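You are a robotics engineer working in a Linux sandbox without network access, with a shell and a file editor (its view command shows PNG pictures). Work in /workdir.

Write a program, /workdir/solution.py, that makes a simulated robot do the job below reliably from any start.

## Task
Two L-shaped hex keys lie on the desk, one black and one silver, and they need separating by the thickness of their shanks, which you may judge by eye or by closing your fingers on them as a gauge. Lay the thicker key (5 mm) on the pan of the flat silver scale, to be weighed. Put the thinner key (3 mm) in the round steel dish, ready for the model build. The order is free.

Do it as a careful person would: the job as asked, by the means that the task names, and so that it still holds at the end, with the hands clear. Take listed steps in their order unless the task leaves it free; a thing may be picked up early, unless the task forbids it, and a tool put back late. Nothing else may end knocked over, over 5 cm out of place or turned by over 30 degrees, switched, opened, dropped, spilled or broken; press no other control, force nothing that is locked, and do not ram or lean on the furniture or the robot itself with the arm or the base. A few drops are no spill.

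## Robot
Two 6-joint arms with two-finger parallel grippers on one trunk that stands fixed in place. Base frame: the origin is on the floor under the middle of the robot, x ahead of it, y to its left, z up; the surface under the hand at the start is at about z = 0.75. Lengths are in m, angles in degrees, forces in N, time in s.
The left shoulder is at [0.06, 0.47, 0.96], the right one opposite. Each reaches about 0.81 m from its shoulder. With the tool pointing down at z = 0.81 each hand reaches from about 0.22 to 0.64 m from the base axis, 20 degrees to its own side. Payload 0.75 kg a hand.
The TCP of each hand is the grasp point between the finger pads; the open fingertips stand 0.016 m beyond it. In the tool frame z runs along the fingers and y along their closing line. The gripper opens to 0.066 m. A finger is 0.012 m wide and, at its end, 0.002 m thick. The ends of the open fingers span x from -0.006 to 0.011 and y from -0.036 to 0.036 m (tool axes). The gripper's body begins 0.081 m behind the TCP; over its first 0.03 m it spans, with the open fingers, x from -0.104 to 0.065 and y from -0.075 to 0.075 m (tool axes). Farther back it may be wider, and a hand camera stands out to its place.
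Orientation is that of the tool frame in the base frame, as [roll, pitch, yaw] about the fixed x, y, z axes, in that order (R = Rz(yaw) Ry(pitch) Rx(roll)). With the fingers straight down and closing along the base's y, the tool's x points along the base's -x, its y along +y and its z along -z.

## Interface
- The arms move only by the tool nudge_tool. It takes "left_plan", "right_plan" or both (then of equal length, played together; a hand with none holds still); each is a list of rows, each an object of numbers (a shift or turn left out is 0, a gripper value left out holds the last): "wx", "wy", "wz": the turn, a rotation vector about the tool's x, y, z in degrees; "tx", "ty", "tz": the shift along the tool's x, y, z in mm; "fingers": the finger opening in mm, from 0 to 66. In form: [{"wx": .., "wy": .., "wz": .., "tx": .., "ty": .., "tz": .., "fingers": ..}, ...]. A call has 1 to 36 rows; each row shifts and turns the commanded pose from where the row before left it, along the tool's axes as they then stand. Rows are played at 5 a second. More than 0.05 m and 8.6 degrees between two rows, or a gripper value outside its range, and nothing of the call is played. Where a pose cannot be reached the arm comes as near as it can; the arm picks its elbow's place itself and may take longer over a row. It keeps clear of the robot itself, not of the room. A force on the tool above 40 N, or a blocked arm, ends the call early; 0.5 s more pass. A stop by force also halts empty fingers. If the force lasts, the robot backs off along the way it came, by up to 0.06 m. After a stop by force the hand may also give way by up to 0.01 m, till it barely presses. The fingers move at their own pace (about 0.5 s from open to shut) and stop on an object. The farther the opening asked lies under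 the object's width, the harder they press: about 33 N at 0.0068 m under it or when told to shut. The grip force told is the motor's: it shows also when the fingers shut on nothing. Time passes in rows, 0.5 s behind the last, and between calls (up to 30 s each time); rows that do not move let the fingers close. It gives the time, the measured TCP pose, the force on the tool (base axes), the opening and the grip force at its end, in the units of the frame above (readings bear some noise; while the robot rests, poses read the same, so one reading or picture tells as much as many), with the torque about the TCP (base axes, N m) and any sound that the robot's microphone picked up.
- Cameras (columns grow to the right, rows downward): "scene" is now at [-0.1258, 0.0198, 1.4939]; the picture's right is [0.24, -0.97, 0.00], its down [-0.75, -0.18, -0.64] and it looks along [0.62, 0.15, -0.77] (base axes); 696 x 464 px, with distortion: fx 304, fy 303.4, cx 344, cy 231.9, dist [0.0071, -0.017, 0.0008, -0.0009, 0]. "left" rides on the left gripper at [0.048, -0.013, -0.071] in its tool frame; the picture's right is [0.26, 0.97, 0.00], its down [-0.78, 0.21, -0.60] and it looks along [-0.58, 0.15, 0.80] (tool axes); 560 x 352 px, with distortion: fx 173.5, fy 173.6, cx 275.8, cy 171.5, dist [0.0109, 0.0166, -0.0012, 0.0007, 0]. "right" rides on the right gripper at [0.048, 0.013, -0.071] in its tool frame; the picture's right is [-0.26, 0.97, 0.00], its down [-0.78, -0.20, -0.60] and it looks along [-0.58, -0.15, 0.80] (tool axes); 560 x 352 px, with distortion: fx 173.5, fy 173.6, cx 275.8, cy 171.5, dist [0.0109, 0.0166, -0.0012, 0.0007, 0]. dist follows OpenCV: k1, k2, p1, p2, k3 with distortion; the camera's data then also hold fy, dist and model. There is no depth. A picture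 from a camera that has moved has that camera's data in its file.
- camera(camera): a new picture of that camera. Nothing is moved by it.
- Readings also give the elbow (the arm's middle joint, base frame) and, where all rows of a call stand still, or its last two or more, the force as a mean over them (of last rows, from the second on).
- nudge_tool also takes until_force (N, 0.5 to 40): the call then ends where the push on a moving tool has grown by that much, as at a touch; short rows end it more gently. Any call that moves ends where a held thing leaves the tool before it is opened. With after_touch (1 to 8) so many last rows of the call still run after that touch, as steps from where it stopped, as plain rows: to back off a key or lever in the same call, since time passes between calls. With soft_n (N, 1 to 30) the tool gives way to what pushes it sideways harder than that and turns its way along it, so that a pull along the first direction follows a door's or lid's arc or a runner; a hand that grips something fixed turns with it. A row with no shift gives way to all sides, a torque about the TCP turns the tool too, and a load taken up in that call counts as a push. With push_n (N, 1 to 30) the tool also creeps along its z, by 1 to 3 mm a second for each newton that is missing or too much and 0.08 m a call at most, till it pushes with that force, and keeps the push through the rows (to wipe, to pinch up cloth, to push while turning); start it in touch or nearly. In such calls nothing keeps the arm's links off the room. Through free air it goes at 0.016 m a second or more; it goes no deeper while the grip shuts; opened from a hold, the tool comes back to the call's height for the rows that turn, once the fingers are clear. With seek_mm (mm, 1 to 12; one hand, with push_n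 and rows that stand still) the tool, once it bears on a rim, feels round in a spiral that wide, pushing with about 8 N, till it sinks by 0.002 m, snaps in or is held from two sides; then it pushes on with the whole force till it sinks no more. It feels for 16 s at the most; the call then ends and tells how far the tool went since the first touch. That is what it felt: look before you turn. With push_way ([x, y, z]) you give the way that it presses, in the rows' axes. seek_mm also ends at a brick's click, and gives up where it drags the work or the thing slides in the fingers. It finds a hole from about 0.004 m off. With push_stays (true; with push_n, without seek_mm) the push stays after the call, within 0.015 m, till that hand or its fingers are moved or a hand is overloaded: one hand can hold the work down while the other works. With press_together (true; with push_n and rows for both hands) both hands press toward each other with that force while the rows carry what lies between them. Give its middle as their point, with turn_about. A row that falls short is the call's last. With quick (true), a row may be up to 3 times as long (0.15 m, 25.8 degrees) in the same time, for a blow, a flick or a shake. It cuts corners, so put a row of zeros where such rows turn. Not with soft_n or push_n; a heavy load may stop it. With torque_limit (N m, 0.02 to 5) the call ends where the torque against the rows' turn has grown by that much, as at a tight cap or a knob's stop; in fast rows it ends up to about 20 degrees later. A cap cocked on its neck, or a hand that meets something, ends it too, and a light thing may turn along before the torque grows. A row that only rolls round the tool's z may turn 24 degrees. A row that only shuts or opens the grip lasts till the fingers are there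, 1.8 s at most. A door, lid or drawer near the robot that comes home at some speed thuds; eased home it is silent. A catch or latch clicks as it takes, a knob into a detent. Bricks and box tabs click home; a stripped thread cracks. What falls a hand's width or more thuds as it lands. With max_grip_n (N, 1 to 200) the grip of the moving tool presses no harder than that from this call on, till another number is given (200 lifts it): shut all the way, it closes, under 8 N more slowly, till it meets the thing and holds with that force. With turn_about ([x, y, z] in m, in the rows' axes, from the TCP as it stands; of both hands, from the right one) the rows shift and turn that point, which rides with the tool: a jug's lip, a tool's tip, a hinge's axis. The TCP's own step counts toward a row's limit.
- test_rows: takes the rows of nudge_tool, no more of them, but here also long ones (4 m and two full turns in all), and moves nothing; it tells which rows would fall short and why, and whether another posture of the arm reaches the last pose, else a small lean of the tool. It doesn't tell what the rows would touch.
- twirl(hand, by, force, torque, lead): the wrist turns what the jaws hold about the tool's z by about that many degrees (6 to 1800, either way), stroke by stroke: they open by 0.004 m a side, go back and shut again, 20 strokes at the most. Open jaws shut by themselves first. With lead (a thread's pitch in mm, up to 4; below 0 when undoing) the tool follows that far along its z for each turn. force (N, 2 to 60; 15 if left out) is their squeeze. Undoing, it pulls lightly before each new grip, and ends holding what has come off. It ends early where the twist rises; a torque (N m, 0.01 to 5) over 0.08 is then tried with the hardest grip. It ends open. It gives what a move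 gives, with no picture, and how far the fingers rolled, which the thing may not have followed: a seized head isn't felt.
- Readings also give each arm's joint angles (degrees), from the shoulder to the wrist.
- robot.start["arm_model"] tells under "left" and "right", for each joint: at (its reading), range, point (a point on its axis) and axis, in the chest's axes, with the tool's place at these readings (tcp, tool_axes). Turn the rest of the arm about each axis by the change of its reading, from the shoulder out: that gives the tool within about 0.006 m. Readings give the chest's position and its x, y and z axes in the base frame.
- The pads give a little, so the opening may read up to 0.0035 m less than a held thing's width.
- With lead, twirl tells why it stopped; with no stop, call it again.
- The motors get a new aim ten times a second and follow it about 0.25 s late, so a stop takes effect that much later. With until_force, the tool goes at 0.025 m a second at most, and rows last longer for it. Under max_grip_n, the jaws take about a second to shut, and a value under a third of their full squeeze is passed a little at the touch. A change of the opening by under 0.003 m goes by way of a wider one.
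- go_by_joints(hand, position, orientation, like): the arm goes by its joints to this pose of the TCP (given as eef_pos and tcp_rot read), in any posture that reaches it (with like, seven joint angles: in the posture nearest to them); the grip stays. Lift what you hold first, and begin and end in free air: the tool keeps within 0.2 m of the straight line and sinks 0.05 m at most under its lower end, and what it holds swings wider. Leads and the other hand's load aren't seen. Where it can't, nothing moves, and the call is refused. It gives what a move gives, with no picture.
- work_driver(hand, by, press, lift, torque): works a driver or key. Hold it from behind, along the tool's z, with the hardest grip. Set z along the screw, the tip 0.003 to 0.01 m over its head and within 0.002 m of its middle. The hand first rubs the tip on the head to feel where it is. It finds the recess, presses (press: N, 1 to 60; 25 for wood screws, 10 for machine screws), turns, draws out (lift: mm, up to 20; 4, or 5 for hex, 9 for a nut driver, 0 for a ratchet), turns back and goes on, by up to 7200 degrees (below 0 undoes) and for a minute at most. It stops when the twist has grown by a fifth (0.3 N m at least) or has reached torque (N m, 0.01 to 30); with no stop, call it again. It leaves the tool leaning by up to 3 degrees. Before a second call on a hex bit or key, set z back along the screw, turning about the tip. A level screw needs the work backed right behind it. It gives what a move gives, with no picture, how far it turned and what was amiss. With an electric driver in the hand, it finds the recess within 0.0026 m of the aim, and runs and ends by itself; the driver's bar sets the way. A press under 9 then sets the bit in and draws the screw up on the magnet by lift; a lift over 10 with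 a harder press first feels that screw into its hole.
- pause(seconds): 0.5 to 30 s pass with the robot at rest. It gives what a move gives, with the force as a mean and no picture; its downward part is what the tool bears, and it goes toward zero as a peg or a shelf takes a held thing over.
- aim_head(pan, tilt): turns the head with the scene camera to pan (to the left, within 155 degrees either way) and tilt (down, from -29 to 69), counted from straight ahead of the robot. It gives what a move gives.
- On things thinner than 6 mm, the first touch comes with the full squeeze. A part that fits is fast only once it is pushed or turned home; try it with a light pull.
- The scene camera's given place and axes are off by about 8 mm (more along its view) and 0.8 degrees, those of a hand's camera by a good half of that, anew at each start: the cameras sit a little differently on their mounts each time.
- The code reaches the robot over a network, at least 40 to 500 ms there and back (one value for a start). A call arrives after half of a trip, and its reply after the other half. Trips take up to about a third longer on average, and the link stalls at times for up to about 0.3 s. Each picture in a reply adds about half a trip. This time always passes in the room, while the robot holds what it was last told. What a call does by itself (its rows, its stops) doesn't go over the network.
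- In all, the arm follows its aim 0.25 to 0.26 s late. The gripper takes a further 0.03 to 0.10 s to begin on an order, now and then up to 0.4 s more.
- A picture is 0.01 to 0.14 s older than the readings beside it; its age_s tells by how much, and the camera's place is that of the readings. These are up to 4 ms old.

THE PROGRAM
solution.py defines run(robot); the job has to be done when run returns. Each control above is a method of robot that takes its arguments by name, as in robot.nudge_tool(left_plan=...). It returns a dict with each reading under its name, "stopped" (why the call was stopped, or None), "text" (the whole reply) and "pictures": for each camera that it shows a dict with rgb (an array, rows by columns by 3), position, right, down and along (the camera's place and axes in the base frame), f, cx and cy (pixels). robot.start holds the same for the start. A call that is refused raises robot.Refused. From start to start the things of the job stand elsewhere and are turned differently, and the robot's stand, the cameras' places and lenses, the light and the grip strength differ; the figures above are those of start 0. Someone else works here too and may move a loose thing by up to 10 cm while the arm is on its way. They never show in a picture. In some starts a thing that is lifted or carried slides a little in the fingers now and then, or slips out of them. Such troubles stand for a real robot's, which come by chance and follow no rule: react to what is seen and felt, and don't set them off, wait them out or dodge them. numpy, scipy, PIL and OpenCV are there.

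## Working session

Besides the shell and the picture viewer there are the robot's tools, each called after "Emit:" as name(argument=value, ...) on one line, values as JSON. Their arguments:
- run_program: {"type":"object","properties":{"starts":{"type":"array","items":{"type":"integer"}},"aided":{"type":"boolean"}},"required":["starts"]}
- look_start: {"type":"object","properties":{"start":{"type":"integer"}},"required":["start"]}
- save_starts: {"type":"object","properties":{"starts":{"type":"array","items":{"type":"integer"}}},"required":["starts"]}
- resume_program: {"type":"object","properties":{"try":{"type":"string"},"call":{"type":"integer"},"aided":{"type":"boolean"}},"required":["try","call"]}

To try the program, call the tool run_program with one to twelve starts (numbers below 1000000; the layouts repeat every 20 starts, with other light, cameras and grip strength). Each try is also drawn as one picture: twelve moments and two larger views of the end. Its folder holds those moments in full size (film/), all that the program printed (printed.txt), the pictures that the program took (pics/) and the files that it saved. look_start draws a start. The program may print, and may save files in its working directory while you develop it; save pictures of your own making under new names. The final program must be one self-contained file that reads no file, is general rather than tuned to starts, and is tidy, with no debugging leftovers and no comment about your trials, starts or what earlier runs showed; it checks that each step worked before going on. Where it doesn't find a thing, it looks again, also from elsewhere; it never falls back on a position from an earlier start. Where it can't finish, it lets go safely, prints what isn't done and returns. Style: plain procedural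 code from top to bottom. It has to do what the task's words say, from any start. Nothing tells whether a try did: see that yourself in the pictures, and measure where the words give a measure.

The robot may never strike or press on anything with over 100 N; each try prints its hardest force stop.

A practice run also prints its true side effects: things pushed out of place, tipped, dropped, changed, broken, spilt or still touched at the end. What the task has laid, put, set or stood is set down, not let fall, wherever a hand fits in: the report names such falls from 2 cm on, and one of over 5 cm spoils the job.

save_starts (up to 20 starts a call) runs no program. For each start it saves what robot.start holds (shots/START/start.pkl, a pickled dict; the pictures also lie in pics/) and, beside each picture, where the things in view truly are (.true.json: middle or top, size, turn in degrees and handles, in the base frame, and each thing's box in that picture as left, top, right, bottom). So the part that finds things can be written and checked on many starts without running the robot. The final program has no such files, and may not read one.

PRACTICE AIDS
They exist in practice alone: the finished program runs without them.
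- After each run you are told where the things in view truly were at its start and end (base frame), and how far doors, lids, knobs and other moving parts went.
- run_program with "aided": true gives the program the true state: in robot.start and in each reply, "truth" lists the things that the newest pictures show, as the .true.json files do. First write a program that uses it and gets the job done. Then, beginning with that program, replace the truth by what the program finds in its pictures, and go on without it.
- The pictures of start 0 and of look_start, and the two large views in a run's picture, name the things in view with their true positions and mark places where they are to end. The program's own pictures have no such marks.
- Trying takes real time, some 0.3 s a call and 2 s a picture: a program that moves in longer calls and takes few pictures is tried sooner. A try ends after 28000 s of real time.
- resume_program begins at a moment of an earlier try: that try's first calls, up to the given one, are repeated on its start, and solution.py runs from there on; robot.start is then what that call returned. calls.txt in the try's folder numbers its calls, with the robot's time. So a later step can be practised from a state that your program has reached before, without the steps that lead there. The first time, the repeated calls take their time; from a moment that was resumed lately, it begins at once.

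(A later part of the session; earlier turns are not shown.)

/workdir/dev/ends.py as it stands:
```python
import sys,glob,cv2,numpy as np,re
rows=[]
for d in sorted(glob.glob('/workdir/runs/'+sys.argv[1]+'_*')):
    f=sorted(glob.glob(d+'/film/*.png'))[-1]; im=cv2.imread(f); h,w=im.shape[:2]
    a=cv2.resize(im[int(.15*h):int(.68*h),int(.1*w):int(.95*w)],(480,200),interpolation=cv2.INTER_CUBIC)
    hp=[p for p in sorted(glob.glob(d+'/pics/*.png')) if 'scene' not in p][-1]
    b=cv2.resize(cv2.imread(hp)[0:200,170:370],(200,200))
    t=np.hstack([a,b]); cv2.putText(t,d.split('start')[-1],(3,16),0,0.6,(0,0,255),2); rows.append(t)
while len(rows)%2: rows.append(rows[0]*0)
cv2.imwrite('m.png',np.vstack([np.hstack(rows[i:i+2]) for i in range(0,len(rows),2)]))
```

View /workdir/dev/m.png

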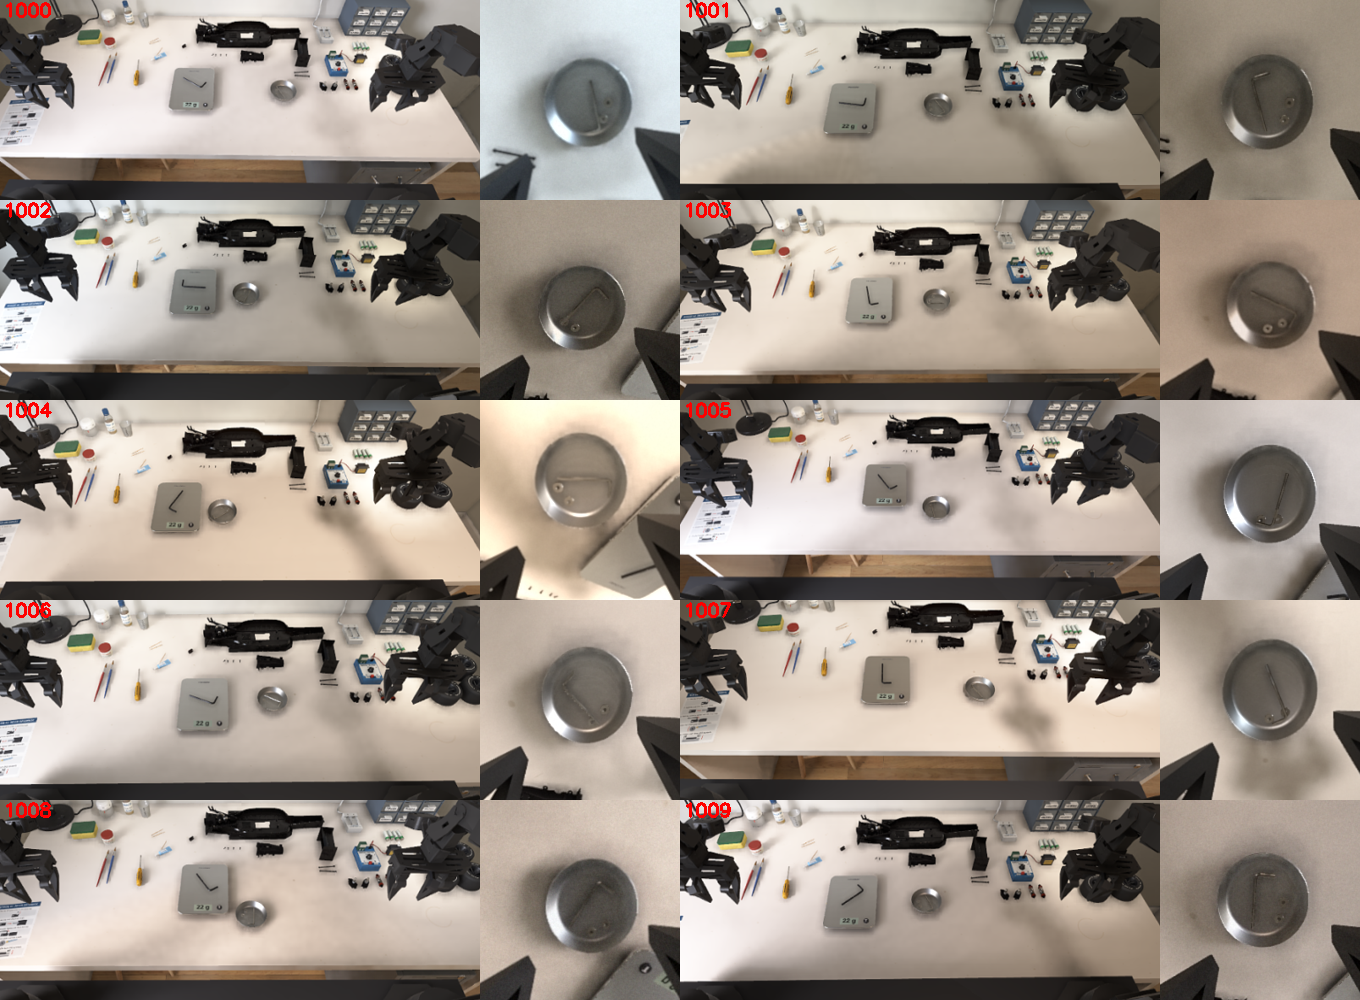

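Emit:
run_program(starts=[1010,1011,1012,1013,1014,1015,1016,1017,1018,1019])

```text
start 1010: the program ran to its end; ended at 166 s after 122 calls; force stops 3, the hardest at 66 N; side effects: none; picture: runs/018_start1010/film.png
truly, at the start (base frame, m): 5 mm black hex key middle [0.326, -0.023, 0.752], turned -90.0 degrees; parts scale pan top [0.479, -0.239, 0.768], turned -135.0 degrees; 3 mm silver hex key middle [0.257, -0.279, 0.751], turned -51.0 degrees; steel parts dish middle [0.262, -0.432, 0.76], turned -179.0 degrees; parts scale tare button middle [0.367, -0.204, 0.769], slid to -0.0 (shut 0.0, open 0.002); steel washer middle [0.288, -0.429, 0.755], turned -139.0 degrees; steel washer middle [0.284, -0.45, 0.755], turned -180.0 degrees; parts scale middle [0.467, -0.226, 0.759], turned -135.0 degrees; gearbox cover middle [0.429, -0.544, 0.761], turned 131.0 degrees; drive shaft middle [0.204, -0.614, 0.753], turned -139.0 degrees; drive shaft middle [0.219, -0.629, 0.753], turned -129.0 degrees; model rear wing middle [0.276, -0.7, 0.781], turned -51.0 degrees; right suspension arm middle [0.644, -0.476, 0.779], turned to -0.0 degrees (shut 0.0, open 22.0); small screwdriver middle [0.707, -0.121, 0.758], turned -38.0 degrees
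truly, at the end (base frame, m): 5 mm black hex key middle [0.482, -0.238, 0.77], turned -113.0 degrees; parts scale pan top [0.479, -0.239, 0.768], turned -135.0 degrees; 3 mm silver hex key middle [0.264, -0.434, 0.755], turned -85.0 degrees; steel parts dish middle [0.264, -0.432, 0.76], turned -180.0 degrees; steel washer middle [0.291, -0.428, 0.755], turned -140.0 degrees; steel washer middle [0.287, -0.449, 0.755], turned -180.0 degrees; gearbox cover middle [0.429, -0.544, 0.761], turned 131.0 degrees; drive shaft middle [0.204, -0.614, 0.753], turned -139.0 degrees; parts scale tare button middle [0.367, -0.204, 0.769], slid to -0.0 (shut 0.0, open 0.002); drive shaft middle [0.219, -0.629, 0.753], turned -129.0 degrees; model rear wing middle [0.276, -0.7, 0.781], turned -51.0 degrees; parts scale middle [0.466, -0.226, 0.759], turned -135.0 degrees; right suspension arm middle [0.644, -0.476, 0.779], turned to -0.0 degrees (shut 0.0, open 22.0); model car chassis middle [0.546, -0.646, 0.766], turned 136.0 degrees; nine volt battery middle [0.17, -0.776, 0.778], turned -135.0 degrees; servo tester middle [0.132, -0.761, 0.763], turned -135.0 degrees
truly, parts that move: parts scale tare button slides from 0 (shut) to 2 (open) mm: -0 at the start, -0 to -0 on the way, -0 at the end; right suspension arm turns from 0 (shut) to 22 (open) degrees: -0 at the start, -0 to -0 on the way, -0 at the end; crown gear turns from 0 (shut) to 360 (open) degrees: -0 at the start, -0 to -0 on the way, -0 at the end; left suspension arm turns from 0 (shut) to 22 (open) degrees: -0 at the start, -0 to -0 on the way, -0 at the end; tester switch slides from 0 (shut) to 10 (open) mm: 0 at the start, 0 to 0 on the way, 0 at the end; tester knob turns from 0 (shut) to 135 (open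) degrees: 45 at the start, 45 to 45 on the way, 45 at the end; shock absorber rod slides from 0 (shut) to 11 (open) mm: -0 at the start, -0 to -0 on the way, -0 at the end
Holding the thick key; the fingers read 4.8 mm.
No good grip on the thin key.
Holding the thin key; the fingers read 1.9 mm.
Done: the thick key to the scale.
Done: the thin key to the dish.

start 1011: the program ran to its end; ended at 163 s after 108 calls; force stops 0; side effects: none; picture: runs/018_start1011/film.png
truly, at the start (base frame, m): 5 mm black hex key middle [0.305, 0.142, 0.752], turned -44.0 degrees; parts scale pan top [0.558, 0.12, 0.768], turned -90.0 degrees; 3 mm silver hex key middle [0.415, -0.187, 0.751], turned 141.0 degrees; steel parts dish middle [0.545, -0.18, 0.76], turned 49.0 degrees; parts scale tare button middle [0.454, 0.065, 0.769], slid to -0.0 (shut 0.0, open 0.002); steel washer middle [0.517, -0.185, 0.755], turned 49.0 degrees; parts scale middle [0.54, 0.12, 0.759], turned -90.0 degrees; steel washer middle [0.53, -0.202, 0.755], turned 89.0 degrees; wheel nut middle [0.565, -0.415, 0.78], turned -70.0 degrees
truly, at the end (base frame, m): 5 mm black hex key middle [0.563, 0.111, 0.77], turned -113.0 degrees; parts scale pan top [0.558, 0.12, 0.768], turned -90.0 degrees; 3 mm silver hex key middle [0.543, -0.181, 0.755], turned -126.0 degrees; steel parts dish middle [0.544, -0.177, 0.76], turned 49.0 degrees; hub carrier middle [0.568, -0.414, 0.766], turned -70.0 degrees; hub carrier middle [0.567, -0.462, 0.766], turned -120.0 degrees; model shock absorber middle [0.567, -0.515, 0.757], turned -90.0 degrees; model shock absorber middle [0.566, -0.55, 0.757], turned -90.0 degrees; small screwdriver middle [0.636, 0.364, 0.758],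 turned 7.0 degrees; shock absorber rod middle [0.592, -0.55, 0.757], slid to -0.0 (shut 0.0, open 0.011); drive shaft middle [0.628, -0.34, 0.753], turned -94.0 degrees; instruction sheet middle [0.385, 0.75, 0.75], its own corners [[0.273, 0.813, 0.75], [0.288, 0.665, 0.75], [0.497, 0.687, 0.75], [0.482, 0.834, 0.75]], 100% lying open; tester knob middle [0.67, -0.495, 0.782], turned to 45.0 degrees (shut 0.0, open 135.0); drive shaft middle [0.65, -0.34, 0.753], turned -84.0 degrees; art brush middle [0.65, 0.508, 0.755], turned -1.0 degrees
truly, parts that move: parts scale tare button slides from 0 (shut) to 2 (open) mm: -0 at the start, -0 to -0 on the way, -0 at the end; shock absorber rod slides from 0 (shut) to 11 (open) mm: -0 at the start, -0 to -0 on the way, -0 at the end; tester knob turns from 0 (shut) to 135 (open) degrees: 45 at the start, 45 to 45 on the way, 45 at the end; tester switch slides from 0 (shut) to 10 (open) mm: 0 at the start, 0 to 0 on the way, 0 at the end; right suspension arm turns from 0 (shut) to 22 (open) degrees: -0 at the start, -0 to -0 on the way, -0 at the end; crown gear turns from 0 (shut) to 360 (open) degrees: -0 at the start, -0 to -0 on the way, -0 at the end
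The fingers could not be lined up with the thick key; looking again.
Holding the thin key; the fingers read 2.1 mm.
Holding the thick key; the fingers read 4.8 mm.
Done: the thick key to the scale.
Done: the thin key to the dish.

start 1012: the program ran to its end; ended at 123 s after 94 calls; force stops 0; side effects: none; picture: runs/018_start1012/film.png
truly, at the start (base frame, m): 5 mm black hex key middle [0.351, 0.061, 0.752], turned -172.0 degrees; parts scale pan top [0.558, 0.12, 0.768], turned -90.0 degrees; 3 mm silver hex key middle [0.417, -0.22, 0.751], turned -114.0 degrees; steel parts dish middle [0.523, -0.139, 0.76], turned 117.0 degrees; parts scale tare button middle [0.454, 0.065, 0.769], slid to -0.0 (shut 0.0, open 0.002); parts scale middle [0.54, 0.12, 0.759], turned -90.0 degrees; small screwdriver middle [0.636, 0.364, 0.758], turned 7.0 degrees
truly, at the end (base frame, m): 5 mm black hex key middle [0.565, 0.114, 0.77], turned -142.0 degrees; parts scale pan top [0.558, 0.12, 0.768], turned -90.0 degrees; 3 mm silver hex key middle [0.525, -0.141, 0.755], turned -116.0 degrees; steel parts dish middle [0.524, -0.138, 0.76], turned 117.0 degrees; hub carrier middle [0.568, -0.414, 0.766], turned -70.0 degrees; hub carrier middle [0.567, -0.462, 0.766], turned -120.0 degrees; model shock absorber middle [0.567, -0.515, 0.757], turned -90.0 degrees; model shock absorber middle [0.566, -0.55, 0.757], turned -90.0 degrees; small screwdriver middle [0.636, 0.364, 0.758], turned 7.0 degrees; drive shaft middle [0.628, -0.34, 0.753], turned -94.0 degrees; instruction sheet middle [0.385, 0.75, 0.75], its own corners [[0.273, 0.813, 0.75], [0.288, 0.665, 0.75], [0.497, 0.687, 0.75], [0.482, 0.834, 0.75]], 100% lying open;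 drive shaft middle [0.65, -0.34, 0.753], turned -84.0 degrees; tester knob middle [0.67, -0.495, 0.782], turned to 45.0 degrees (shut 0.0, open 135.0); art brush middle [0.65, 0.508, 0.755], turned -1.0 degrees
truly, parts that move: parts scale tare button slides from 0 (shut) to 2 (open) mm: -0 at the start, -0 to -0 on the way, -0 at the end; tester knob turns from 0 (shut) to 135 (open) degrees: 45 at the start, 45 to 45 on the way, 45 at the end; right suspension arm turns from 0 (shut) to 22 (open) degrees: -0 at the start, -0 to -0 on the way, -0 at the end; crown gear turns from 0 (shut) to 360 (open) degrees: -0 at the start, -0 to -0 on the way, -0 at the end; shock absorber rod slides from 0 (shut) to 11 (open) mm: -0 at the start, -0 to -0 on the way, -0 at the end
Holding the thick key; the fingers read 4.8 mm.
Holding the thin key; the fingers read 2.1 mm.
Done: the thick key to the scale.
Done: the thin key to the dish.

start 1013: the program ran to its end; ended at 117 s after 93 calls; force stops 0; side effects: none; picture: runs/018_start1013/film.png
truly, at the start (base frame, m): 5 mm black hex key middle [0.353, 0.201, 0.752], turned 6.0 degrees; parts scale pan top [0.558, 0.17, 0.768], turned -90.0 degrees; 3 mm silver hex key middle [0.425, -0.139, 0.751], turned -115.0 degrees; steel parts dish middle [0.601, -0.157, 0.76], turned 171.0 degrees; parts scale tare button middle [0.454, 0.115, 0.769], slid to -0.0 (shut 0.0, open 0.002); parts scale middle [0.54, 0.17, 0.759], turned -90.0 degrees; hub carrier middle [0.568, -0.364, 0.766], turned -70.0 degrees; drive shaft middle [0.628, -0.29, 0.753], turned -94.0 degrees; hub carrier middle [0.567, -0.411, 0.766], turned -120.0 degrees
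truly, at the end (base frame, m): 5 mm black hex key middle [0.56, 0.171, 0.77], turned -79.0 degrees; parts scale pan top [0.558, 0.17, 0.768], turned -90.0 degrees; steel parts dish middle [0.6, -0.158, 0.76], turned 171.0 degrees; hub carrier middle [0.567, -0.411, 0.766], turned -120.0 degrees; hub carrier middle [0.568, -0.364, 0.766], turned -70.0 degrees; model shock absorber middle [0.567, -0.465, 0.757], turned -90.0 degrees; model shock absorber middle [0.567, -0.5, 0.757], turned -90.0 degrees; small screwdriver middle [0.635, 0.414, 0.758], turned 7.0 degrees; parts scale tare button middle [0.454, 0.115, 0.769], slid to -0.0 (shut 0.0, open 0.002); parts scale middle [0.54, 0.17, 0.759], turned -90.0 degrees; tester knob middle [0.67, -0.445, 0.782], turned to 45.0 degrees (shut 0.0, open 135.0); drive shaft middle [0.628, -0.29, 0.753], turned -94.0 degrees; narrow model wheel middle [0.575, -0.685, 0.771], turned -40.0 degrees; drive shaft middle [0.65, -0.29, 0.753], turned -84.0 degrees; servo tester middle [0.681, -0.445, 0.763], turned -90.0 degrees
truly, parts that move: parts scale tare button slides from 0 (shut) to 2 (open) mm: -0 at the start, -0 to -0 on the way, -0 at the end; shock absorber rod slides from 0 (shut) to 11 (open) mm: -0 at the start, -0 to -0 on the way, -0 at the end; tester knob turns from 0 (shut) to 135 (open) degrees: 45 at the start, 45 to 45 on the way, 45 at the end; right suspension arm turns from 0 (shut) to 22 (open) degrees: -0 at the start, -0 to -0 on the way, -0 at the end; crown gear turns from 0 (shut) to 360 (open) degrees: -0 at the start, -0 to -0 on the way, -0 at the end; tester switch slides from 0 (shut) to 10 (open) mm: 0 at the start, 0 to 0 on the way, 0 at the end
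Holding the thick key; the fingers read 4.8 mm.
Holding the thin key; the fingers read 2.1 mm.
Done: the thick key to the scale.
Done: the thin key to the dish.

start 1014: the program ran to its end; ended at 123 s after 98 calls; force stops 0; side effects: none; picture: runs/018_start1014/film.png
truly, at the start (base frame, m): 5 mm black hex key middle [0.285, 0.171, 0.752], turned -57.0 degrees; parts scale pan top [0.508, 0.12, 0.768], turned -90.0 degrees; 3 mm silver hex key middle [0.342, -0.057, 0.751], turned 54.0 degrees; steel parts dish middle [0.497, -0.066, 0.76], turned -77.0 degrees; parts scale tare button middle [0.404, 0.065, 0.769], slid to -0.0 (shut 0.0, open 0.002); parts scale middle [0.49, 0.12, 0.759], turned -90.0 degrees; small screwdriver middle [0.585, 0.364, 0.758], turned 7.0 degrees
truly, at the end (base frame, m): 5 mm black hex key middle [0.509, 0.115, 0.77], turned -83.0 degrees; parts scale pan top [0.507, 0.12, 0.768], turned -90.0 degrees; 3 mm silver hex key middle [0.5, -0.067, 0.755], turned -7.0 degrees; steel parts dish middle [0.497, -0.069, 0.76], turned -77.0 degrees; hub carrier middle [0.518, -0.414, 0.766], turned -70.0 degrees; hub carrier middle [0.517, -0.461, 0.766], turned -120.0 degrees; model shock absorber middle [0.517, -0.515, 0.757], turned -90.0 degrees; model shock absorber middle [0.517, -0.55, 0.757], turned -90.0 degrees; small screwdriver middle [0.585, 0.364, 0.758], turned 7.0 degrees; shock absorber rod middle [0.542, -0.515, 0.757], slid to -0.0 (shut 0.0, open 0.011); shock absorber rod middle [0.542, -0.55, 0.757], slid to -0.0 (shut 0.0, open 0.011); drive shaft middle [0.578, -0.34, 0.753], turned -94.0 degrees; tester knob middle [0.62, -0.495, 0.782], turned to 45.0 degrees (shut 0.0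, open 135.0); drive shaft middle [0.6, -0.34, 0.753], turned -84.0 degrees; art brush middle [0.6, 0.508, 0.755], turned -1.0 degrees; art brush middle [0.615, 0.48, 0.755], turned 2.0 degrees
truly, parts that move: parts scale tare button slides from 0 (shut) to 2 (open) mm: -0 at the start, -0 to -0 on the way, -0 at the end; tester knob turns from 0 (shut) to 135 (open) degrees: 45 at the start, 45 to 45 on the way, 45 at the end; shock absorber rod slides from 0 (shut) to 11 (open) mm: -0 at the start, -0 to -0 on the way, -0 at the end; right suspension arm turns from 0 (shut) to 22 (open) degrees: -0 at the start, -0 to -0 on the way, -0 at the end; crown gear turns from 0 (shut) to 360 (open) degrees: -0 at the start, -0 to -0 on the way, -0 at the end; tester switch slides from 0 (shut) to 10 (open) mm: 0 at the start, 0 to 0 on the way, 0 at the end
Holding the thick key; the fingers read 4.9 mm.
Holding the thin key; the fingers read 2.2 mm.
Done: the thick key to the scale.
Done: the thin key to the dish.

start 1015: the program ran to its end; ended at 171 s after 121 calls; force stops 0; side effects: none; picture: runs/018_start1015/film.png
truly, at the start (base frame, m): 5 mm black hex key middle [0.272, 0.199, 0.752], turned 156.0 degrees; parts scale pan top [0.508, 0.12, 0.768], turned -90.0 degrees; 3 mm silver hex key middle [0.45, -0.082, 0.751], turned -60.0 degrees; steel parts dish middle [0.551, -0.129, 0.76], turned -111.0 degrees; parts scale tare button middle [0.404, 0.065, 0.769], slid to -0.0 (shut 0.0, open 0.002); parts scale middle [0.49, 0.12, 0.759], turned -90.0 degrees; small screwdriver middle [0.586, 0.364, 0.758], turned 7.0 degrees; drive shaft middle [0.578, -0.34, 0.753], turned -94.0 degrees
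truly, at the end (base frame, m): 5 mm black hex key middle [0.504, 0.107, 0.77], turned 164.0 degrees; parts scale pan top [0.508, 0.12, 0.768], turned -90.0 degrees; 3 mm silver hex key middle [0.552, -0.125, 0.755], turned -66.0 degrees; steel parts dish middle [0.55, -0.129, 0.76], turned -111.0 degrees; hub carrier middle [0.518, -0.414, 0.766], turned -70.0 degrees; hub carrier middle [0.517, -0.462, 0.766], turned -120.0 degrees; model shock absorber middle [0.517, -0.515, 0.757], turned -90.0 degrees; small screwdriver middle [0.586, 0.364, 0.758], turned 7.0 degrees; model shock absorber middle [0.516, -0.55, 0.757], turned -90.0 degrees; drive shaft middle [0.578, -0.34, 0.753], turned -94.0 degrees; drive shaft middle [0.6, -0.34, 0.753], turned -84.0 degrees; tester knob middle [0.62, -0.495, 0.782], turned to 45.0 degrees (shut 0.0, open 135.0); art brush middle [0.6, 0.508, 0.755], turned -1.0 degrees; art brush middle [0.615, 0.48, 0.755], turned 2.0 degrees; instruction sheet middle [0.335, 0.75, 0.75], its own corners [[0.223, 0.813, 0.75], [0.238, 0.665, 0.75], [0.447, 0.687, 0.75], [0.432, 0.834, 0.75]], 100% lying open; servo tester middle [0.631, -0.495, 0.763], turned -90.0 degrees
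truly, parts that move: parts scale tare button slides from 0 (shut) to 2 (open) mm: -0 at the start, -0 to -0 on the way, -0 at the end; tester knob turns from 0 (shut) to 135 (open) degrees: 45 at the start, 45 to 45 on the way, 45 at the end; right suspension arm turns from 0 (shut) to 22 (open) degrees: -0 at the start, -0 to -0 on the way, -0 at the end; shock absorber rod slides from 0 (shut) to 11 (open) mm: -0 at the start, -0 to -0 on the way, -0 at the end
Holding the thick key; the fingers read 5.0 mm.
The key slipped from the fingers.
Holding the thin key; the fingers read 2.2 mm.
Holding the thick key; the fingers read 4.4 mm.
Done: the thick key to the scale.
Done: the thin key to the dish.

start 1016: the program ran to its end; ended at 168 s after 101 calls; force stops 0; side effects: none; picture: runs/018_start1016/film.png
truly, at the start (base frame, m): 5 mm black hex key middle [0.347, 0.173, 0.752], turned -108.0 degrees; parts scale pan top [0.608, 0.12, 0.768], turned -90.0 degrees; 3 mm silver hex key middle [0.489, -0.143, 0.751], turned 34.0 degrees; steel parts dish middle [0.542, -0.242, 0.76], turned 58.0 degrees; parts scale middle [0.59, 0.12, 0.759], turned -90.0 degrees; steel washer middle [0.515, -0.251, 0.755], turned 58.0 degrees; steel washer middle [0.531, -0.266, 0.755], turned 98.0 degrees; small screwdriver middle [0.686, 0.364, 0.758], turned 7.0 degrees
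truly, at the end (base frame, m): 5 mm black hex key middle [0.61, 0.117, 0.77], turned -117.0 degrees; parts scale pan top [0.608, 0.12, 0.768], turned -90.0 degrees; 3 mm silver hex key middle [0.547, -0.241, 0.756], turned 32.0 degrees; steel parts dish middle [0.544, -0.243, 0.76], turned 58.0 degrees; hub carrier middle [0.618, -0.414, 0.766], turned -70.0 degrees; hub carrier middle [0.617, -0.462, 0.766], turned -120.0 degrees; model shock absorber middle [0.617, -0.515, 0.757], turned -90.0 degrees; model shock absorber middle [0.616, -0.55, 0.757], turned -90.0 degrees; small screwdriver middle [0.686, 0.364, 0.758], turned 7.0 degrees; instruction sheet middle [0.435, 0.75, 0.75], its own corners [[0.323, 0.813, 0.75], [0.338, 0.665, 0.75], [0.547, 0.687, 0.75], [0.532, 0.834, 0.75]], 100% lying open
truly, parts that move: parts scale tare button slides from 0 (shut) to 2 (open) mm: -0 at the start, -0 to -0 on the way, -0 at the end; tester knob turns from 0 (shut) to 135 (open) degrees: 45 at the start, 45 to 45 on the way, 45 at the end; tester switch slides from 0 (shut) to 10 (open) mm: 0 at the start, 0 to 0 on the way, 0 at the end; right suspension arm turns from 0 (shut) to 22 (open) degrees: -0 at the start, -0 to -0 on the way, -0 at the end; crown gear turns from 0 (shut) to 360 (open) degrees: -0 at the start, -0 to -0 on the way, -0 at the end; shock absorber rod slides from 0 (shut) to 11 (open) mm: -0 at the start, -0 to -0 on the way, -0 at the end
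The fingers could not be lined up with the thick key; looking again.
Holding the thin key; the fingers read 2.0 mm.
Holding the thick key; the fingers read 4.8 mm.
Done: the thick key to the scale.
Done: the thin key to the dish.

start 1017: the program ran to its end; ended at 130 s after 103 calls; force stops 0; side effects: none; picture: runs/018_start1017/film.png
truly, at the start (base frame, m): 5 mm black hex key middle [0.327, 0.079, 0.752], turned -86.0 degrees; parts scale pan top [0.558, 0.12, 0.768], turned -90.0 degrees; 3 mm silver hex key middle [0.418, -0.201, 0.751], turned -108.0 degrees; steel parts dish middle [0.505, -0.129, 0.76], turned -74.0 degrees; parts scale middle [0.54, 0.12, 0.759], turned -90.0 degrees; small screwdriver middle [0.635, 0.364, 0.758], turned 7.0 degrees
truly, at the end (base frame, m): 5 mm black hex key middle [0.564, 0.121, 0.77], turned -115.0 degrees; parts scale pan top [0.558, 0.12, 0.768], turned -90.0 degrees; 3 mm silver hex key middle [0.508, -0.129, 0.756], turned -100.0 degrees; steel parts dish middle [0.505, -0.129, 0.76], turned -74.0 degrees; hub carrier middle [0.568, -0.414, 0.766], turned -70.0 degrees; hub carrier middle [0.567, -0.461, 0.766], turned -120.0 degrees; model shock absorber middle [0.567, -0.515, 0.757], turned -90.0 degrees; model shock absorber middle [0.567, -0.55, 0.757], turned -90.0 degrees; small screwdriver middle [0.635, 0.364, 0.758], turned 7.0 degrees; tester switch middle [0.64, -0.49, 0.78], slid to 0.0 (shut 0.0, open 0.01); drive shaft middle [0.628, -0.34, 0.753], turned -94.0 degrees; instruction sheet middle [0.385, 0.75, 0.75], its own corners [[0.273, 0.813, 0.75], [0.288, 0.665, 0.75], [0.497, 0.687, 0.75], [0.482, 0.835, 0.75]], 100% lying open; tester knob middle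 [0.67, -0.495, 0.782], turned to 45.0 degrees (shut 0.0, open 135.0); drive shaft middle [0.65, -0.34, 0.753], turned -84.0 degrees; art brush middle [0.65, 0.508, 0.755], turned -1.0 degrees
truly, parts that move: tester knob turns from 0 (shut) to 135 (open) degrees: 45 at the start, 45 to 45 on the way, 45 at the end; parts scale tare button slides from 0 (shut) to 2 (open) mm: -0 at the start, -0 to -0 on the way, -0 at the end; right suspension arm turns from 0 (shut) to 22 (open) degrees: -0 at the start, -0 to -0 on the way, -0 at the end; tester switch slides from 0 (shut) to 10 (open) mm: 0 at the start, 0 to 0 on the way, 0 at the end; crown gear turns from 0 (shut) to 360 (open) degrees: -0 at the start, -0 to -0 on the way, -0 at the end
The fingers could not be lined up with the thick key; looking again.
Holding the thin key; the fingers read 2.0 mm.
Holding the thick key; the fingers read 4.6 mm.
Done: the thick key to the scale.
Done: the thin key to the dish.

start 1018: the program ran to its end; ended at 146 s after 102 calls; force stops 0; side effects: none; picture: runs/018_start1018/film.png
truly, at the start (base frame, m): 5 mm black hex key middle [0.336, 0.211, 0.752], turned -136.0 degrees; parts scale pan top [0.558, 0.07, 0.768], turned -90.0 degrees; 3 mm silver hex key middle [0.464, -0.051, 0.751], turned -8.0 degrees; steel parts dish middle [0.542, -0.212, 0.76], turned -78.0 degrees; parts scale tare button middle [0.454, 0.015, 0.769], slid to -0.0 (shut 0.0, open 0.002); parts scale middle [0.54, 0.07, 0.759], turned -90.0 degrees
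truly, at the end (base frame, m): 5 mm black hex key middle [0.541, 0.061, 0.77], turned -141.0 degrees; parts scale pan top [0.558, 0.07, 0.768], turned -90.0 degrees; 3 mm silver hex key middle [0.544, -0.214, 0.755], turned 6.0 degrees; steel parts dish middle [0.545, -0.214, 0.76], turned -77.0 degrees; hub carrier middle [0.568, -0.464, 0.766], turned -70.0 degrees; hub carrier middle [0.567, -0.511, 0.766], turned -120.0 degrees; instruction sheet middle [0.385, 0.7, 0.75], its own corners [[0.273, 0.763, 0.75], [0.288, 0.615, 0.75], [0.497, 0.637, 0.75], [0.482, 0.785, 0.75]], 100% lying open; model shock absorber middle [0.567, -0.565, 0.757], turned -90.0 degrees; small screwdriver middle [0.635, 0.314, 0.758], turned 7.0 degrees; model shock absorber middle [0.567, -0.6, 0.757], turned -90.0 degrees; drive shaft middle [0.628, -0.39, 0.753], turned -94.0 degrees; drive shaft middle [0.65, -0.39, 0.753], turned -84.0 degrees; art brush middle [0.65, 0.458, 0.755], turned -1.0 degrees; tester knob middle [0.67, -0.545, 0.782], turned to 45.0 degrees (shut 0.0, open 135.0); art brush middle [0.665, 0.43, 0.755], turned 2.0 degrees
truly, parts that move: parts scale tare button slides from 0 (shut) to 2 (open) mm: -0 at the start, -0 to -0 on the way, -0 at the end; tester knob turns from 0 (shut) to 135 (open) degrees: 45 at the start, 45 to 45 on the way, 45 at the end; right suspension arm turns from 0 (shut) to 22 (open) degrees: -0 at the start, -0 to -0 on the way, -0 at the end; tester switch slides from 0 (shut) to 10 (open) mm: 0 at the start, 0 to 0 on the way, 0 at the end; crown gear turns from 0 (shut) to 360 (open) degrees: -0 at the start, -0 to -0 on the way, -0 at the end
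The fingers could not be lined up with the thick key; looking again.
Holding the thin key; the fingers read 1.9 mm.
Holding the thick key; the fingers read 4.8 mm.
Done: the thick key to the scale.
Done: the thin key to the dish.

start 1019: the program ran to its end; ended at 206 s after 149 calls; force stops 0; side effects: none; picture: runs/018_start1019/film.png
truly, at the start (base frame, m): 5 mm black hex key middle [0.265, 0.04, 0.752], turned -65.0 degrees; parts scale pan top [0.508, 0.12, 0.768], turned -90.0 degrees; 3 mm silver hex key middle [0.432, -0.169, 0.751], turned 83.0 degrees; steel parts dish middle [0.525, -0.153, 0.76], turned -54.0 degrees; parts scale tare button middle [0.404, 0.065, 0.769], slid to -0.0 (shut 0.0, open 0.002); parts scale middle [0.49, 0.12, 0.759], turned -90.0 degrees; hub carrier middle [0.518, -0.414, 0.766], turned -70.0 degrees
truly, at the end (base frame, m): 5 mm black hex key middle [0.518, 0.111, 0.77], turned -117.0 degrees; parts scale pan top [0.508, 0.12, 0.768], turned -90.0 degrees; 3 mm silver hex key middle [0.53, -0.154, 0.755], turned 65.0 degrees; steel parts dish middle [0.53, -0.154, 0.76], turned -53.0 degrees; hub carrier middle [0.518, -0.414, 0.766], turned -70.0 degrees; hub carrier middle [0.517, -0.462, 0.766], turned -120.0 degrees; model shock absorber middle [0.517, -0.515, 0.757], turned -90.0 degrees; model shock absorber middle [0.516, -0.55, 0.757], turned -90.0 degrees; small screwdriver middle [0.586, 0.364, 0.758], turned 7.0 degrees; drive shaft middle [0.578, -0.34, 0.753], turned -94.0 degrees; tester knob middle [0.62, -0.495, 0.782], turned to 45.0 degrees (shut 0.0, open 135.0); drive shaft middle [0.6, -0.34, 0.753], turned -84.0 degrees; art brush middle [0.6, 0.508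, 0.755], turned -1.0 degrees; art brush middle [0.615, 0.48, 0.755], turned 2.0 degrees; instruction sheet middle [0.335, 0.75, 0.75], its own corners [[0.223, 0.813, 0.75], [0.238, 0.665, 0.75], [0.447, 0.687, 0.75], [0.432, 0.834, 0.75]], 100% lying open; servo tester middle [0.631, -0.495, 0.763], turned -90.0 degrees
truly, parts that move: parts scale tare button slides from 0 (shut) to 2 (open) mm: -0 at the start, -0 to -0 on the way, -0 at the end; tester knob turns from 0 (shut) to 135 (open) degrees: 45 at the start, 45 to 45 on the way, 45 at the end; right suspension arm turns from 0 (shut) to 22 (open) degrees: -0 at the start, -0 to -0 on the way, -0 at the end; crown gear turns from 0 (shut) to 360 (open) degrees: -0 at the start, -0 to -0 on the way, -0 at the end; pinion shaft turns from 0 (shut) to 360 (open) degrees: -0 at the start, -0 to -0 on the way, -0 at the end; shock absorber rod slides from 0 (shut) to 11 (open) mm: -0 at the start, -0 to -0 on the way, -0 at the end; tester switch slides from 0 (shut) to 10 (open) mm: 0 at the start, 0 to 0 on the way, 0 at the end
Holding the thick key; the fingers read 4.8 mm.
Holding the thin key; the fingers read 2.1 mm.
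The thin key is not to be seen.
Done: the thick key to the scale.
Done: the thin key to the dish.
```

```bash
cd /workdir/dev && python3 ends.py 018; ls ../runs | tail -25; cat ../runs/018_start1010/printed.txt; cat ../runs/018_start1010/calls.txt | cut -c1-260
```

```text
015_start84
016_start85
016_start87
016_start89
016_start94
017_start1000
017_start1001
017_start1002
017_start1003
017_start1004
017_start1005
017_start1006
017_start1007
017_start1008
017_start1009
018_start1010
018_start1011
018_start1012
018_start1013
018_start1014
018_start1015
018_start1016
018_start1017
018_start1018
018_start1019
Holding the thick key; the fingers read 4.8 mm.
No good grip on the thin key.
Holding the thin key; the fingers read 1.9 mm.
Done: the thick key to the scale.
Done: the thin key to the dish.
1 3.5 s nudge_tool
2 5.2 s nudge_tool
3 6.7 s aim_head
4 6.9 s camera
5 12.0 s nudge_tool
6 12.2 s camera
7 14.4 s nudge_tool
8 14.6 s camera
9 16.5 s nudge_tool
10 17.8 s nudge_tool
11 18.0 s camera
12 19.1 s nudge_tool
13 20.1 s nudge_tool
14 21.0 s nudge_tool
15 21.9 s nudge_tool
16 22.8 s nudge_tool
17 23.7 s nudge_tool
18 24.6 s nudge_tool
19 26.1 s nudge_tool
20 27.2 s nudge_tool
21 29.2 s nudge_tool
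22 30.9 s nudge_tool
23 32.2 s nudge_tool
24 34.1 s nudge_tool
25 36.0 s nudge_tool
26 38.0 s nudge_tool
27 39.9 s nudge_tool
28 42.0 s nudge_tool
29 43.2 s aim_head
30 43.4 s camera
31 46.0 s nudge_tool
32 47.0 s nudge_tool
33 47.9 s nudge_tool
34 48.8 s nudge_tool
35 49.7 s nudge_tool
36 50.6 s nudge_tool
37 51.5 s nudge_tool
38 52.5 s nudge_tool
39 53.4 s nudge_tool
40 54.3 s nudge_tool
41 56.0 s nudge_tool
42 58.1 s nudge_tool
43 59.9 s nudge_tool
44 63.0 s nudge_tool
45 64.2 s aim_head
46 64.4 s camera
47 66.4 s nudge_tool
48 66.6 s camera
49 69.9 s nudge_tool
50 70.1 s camera
51 74.5 s nudge_tool
52 74.8 s camera
53 76.5 s nudge_tool
54 77.8 s nudge_tool
55 78.0 s camera
56 79.2 s nudge_tool
57 80.1 s nudge_tool
58 81.0 s nudge_tool
59 81.9 s nudge_tool
60 82.8 s nudge_tool
61 83.7 s nudge_tool
62 85.0 s nudge_tool
63 85.9 s nudge_tool
64 87.0 s nudge_tool
65 87.9 s nudge_tool
66 89.8 s nudge_tool
67 90.8 s nudge_tool
68 92.5 s nudge_tool
69 94.4 s nudge_tool
70 96.3 s nudge_tool
71 101.2 s nudge_tool
72 102.4 s aim_head
73 102.6 s camera
74 105.0 s aim_head
75 105.2 s camera
76 107.1 s nudge_tool
77 107.3 s camera
78 110.6 s nudge_tool
79 110.8 s camera
80 114.9 s nudge_tool
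81 115.1 s camera
82 117.1 s nudge_tool
83 118.4 s nudge_tool
84 118.6 s camera
85 119.7 s nudge_tool
86 120.7 s nudge_tool
87 121.6 s nudge_tool
88 122.5 s nudge_tool
89 123.4 s nudge_tool
90 124.3 s nudge_tool
91 125.2 s nudge_tool
92 126.2 s nudge_tool
93 127.7 s nudge_tool
94 128.8 s nudge_tool
95 129.7 s nudge_tool
96 131.4 s nudge_tool
97 133.1 s nudge_tool
98 135.0 s nudge_tool
99 136.9 s nudge_tool
100 138.8 s nudge_tool
101 139.1 s camera
102 140.6 s nudge_tool
103 141.9 s nudge_tool
104 142.8 s nudge_tool
105 143.7 s nudge_tool
106 144.6 s nudge_tool
107 145.5 s nudge_tool
108 146.4 s nudge_tool
109 147.3 s nudge_tool
110 148.2 s nudge_tool
111 149.2 s nudge_tool
112 150.9 s nudge_tool
113 152.8 s nudge_tool
114 154.5 s nudge_tool
115 158.2 s nudge_tool
116 159.4 s aim_head
117 159.6 s camera
118 162.0 s aim_head
119 162.2 s camera
120 164.1 s nudge_tool
121 164.3 s camera
122 166.4 s nudge_tool
```

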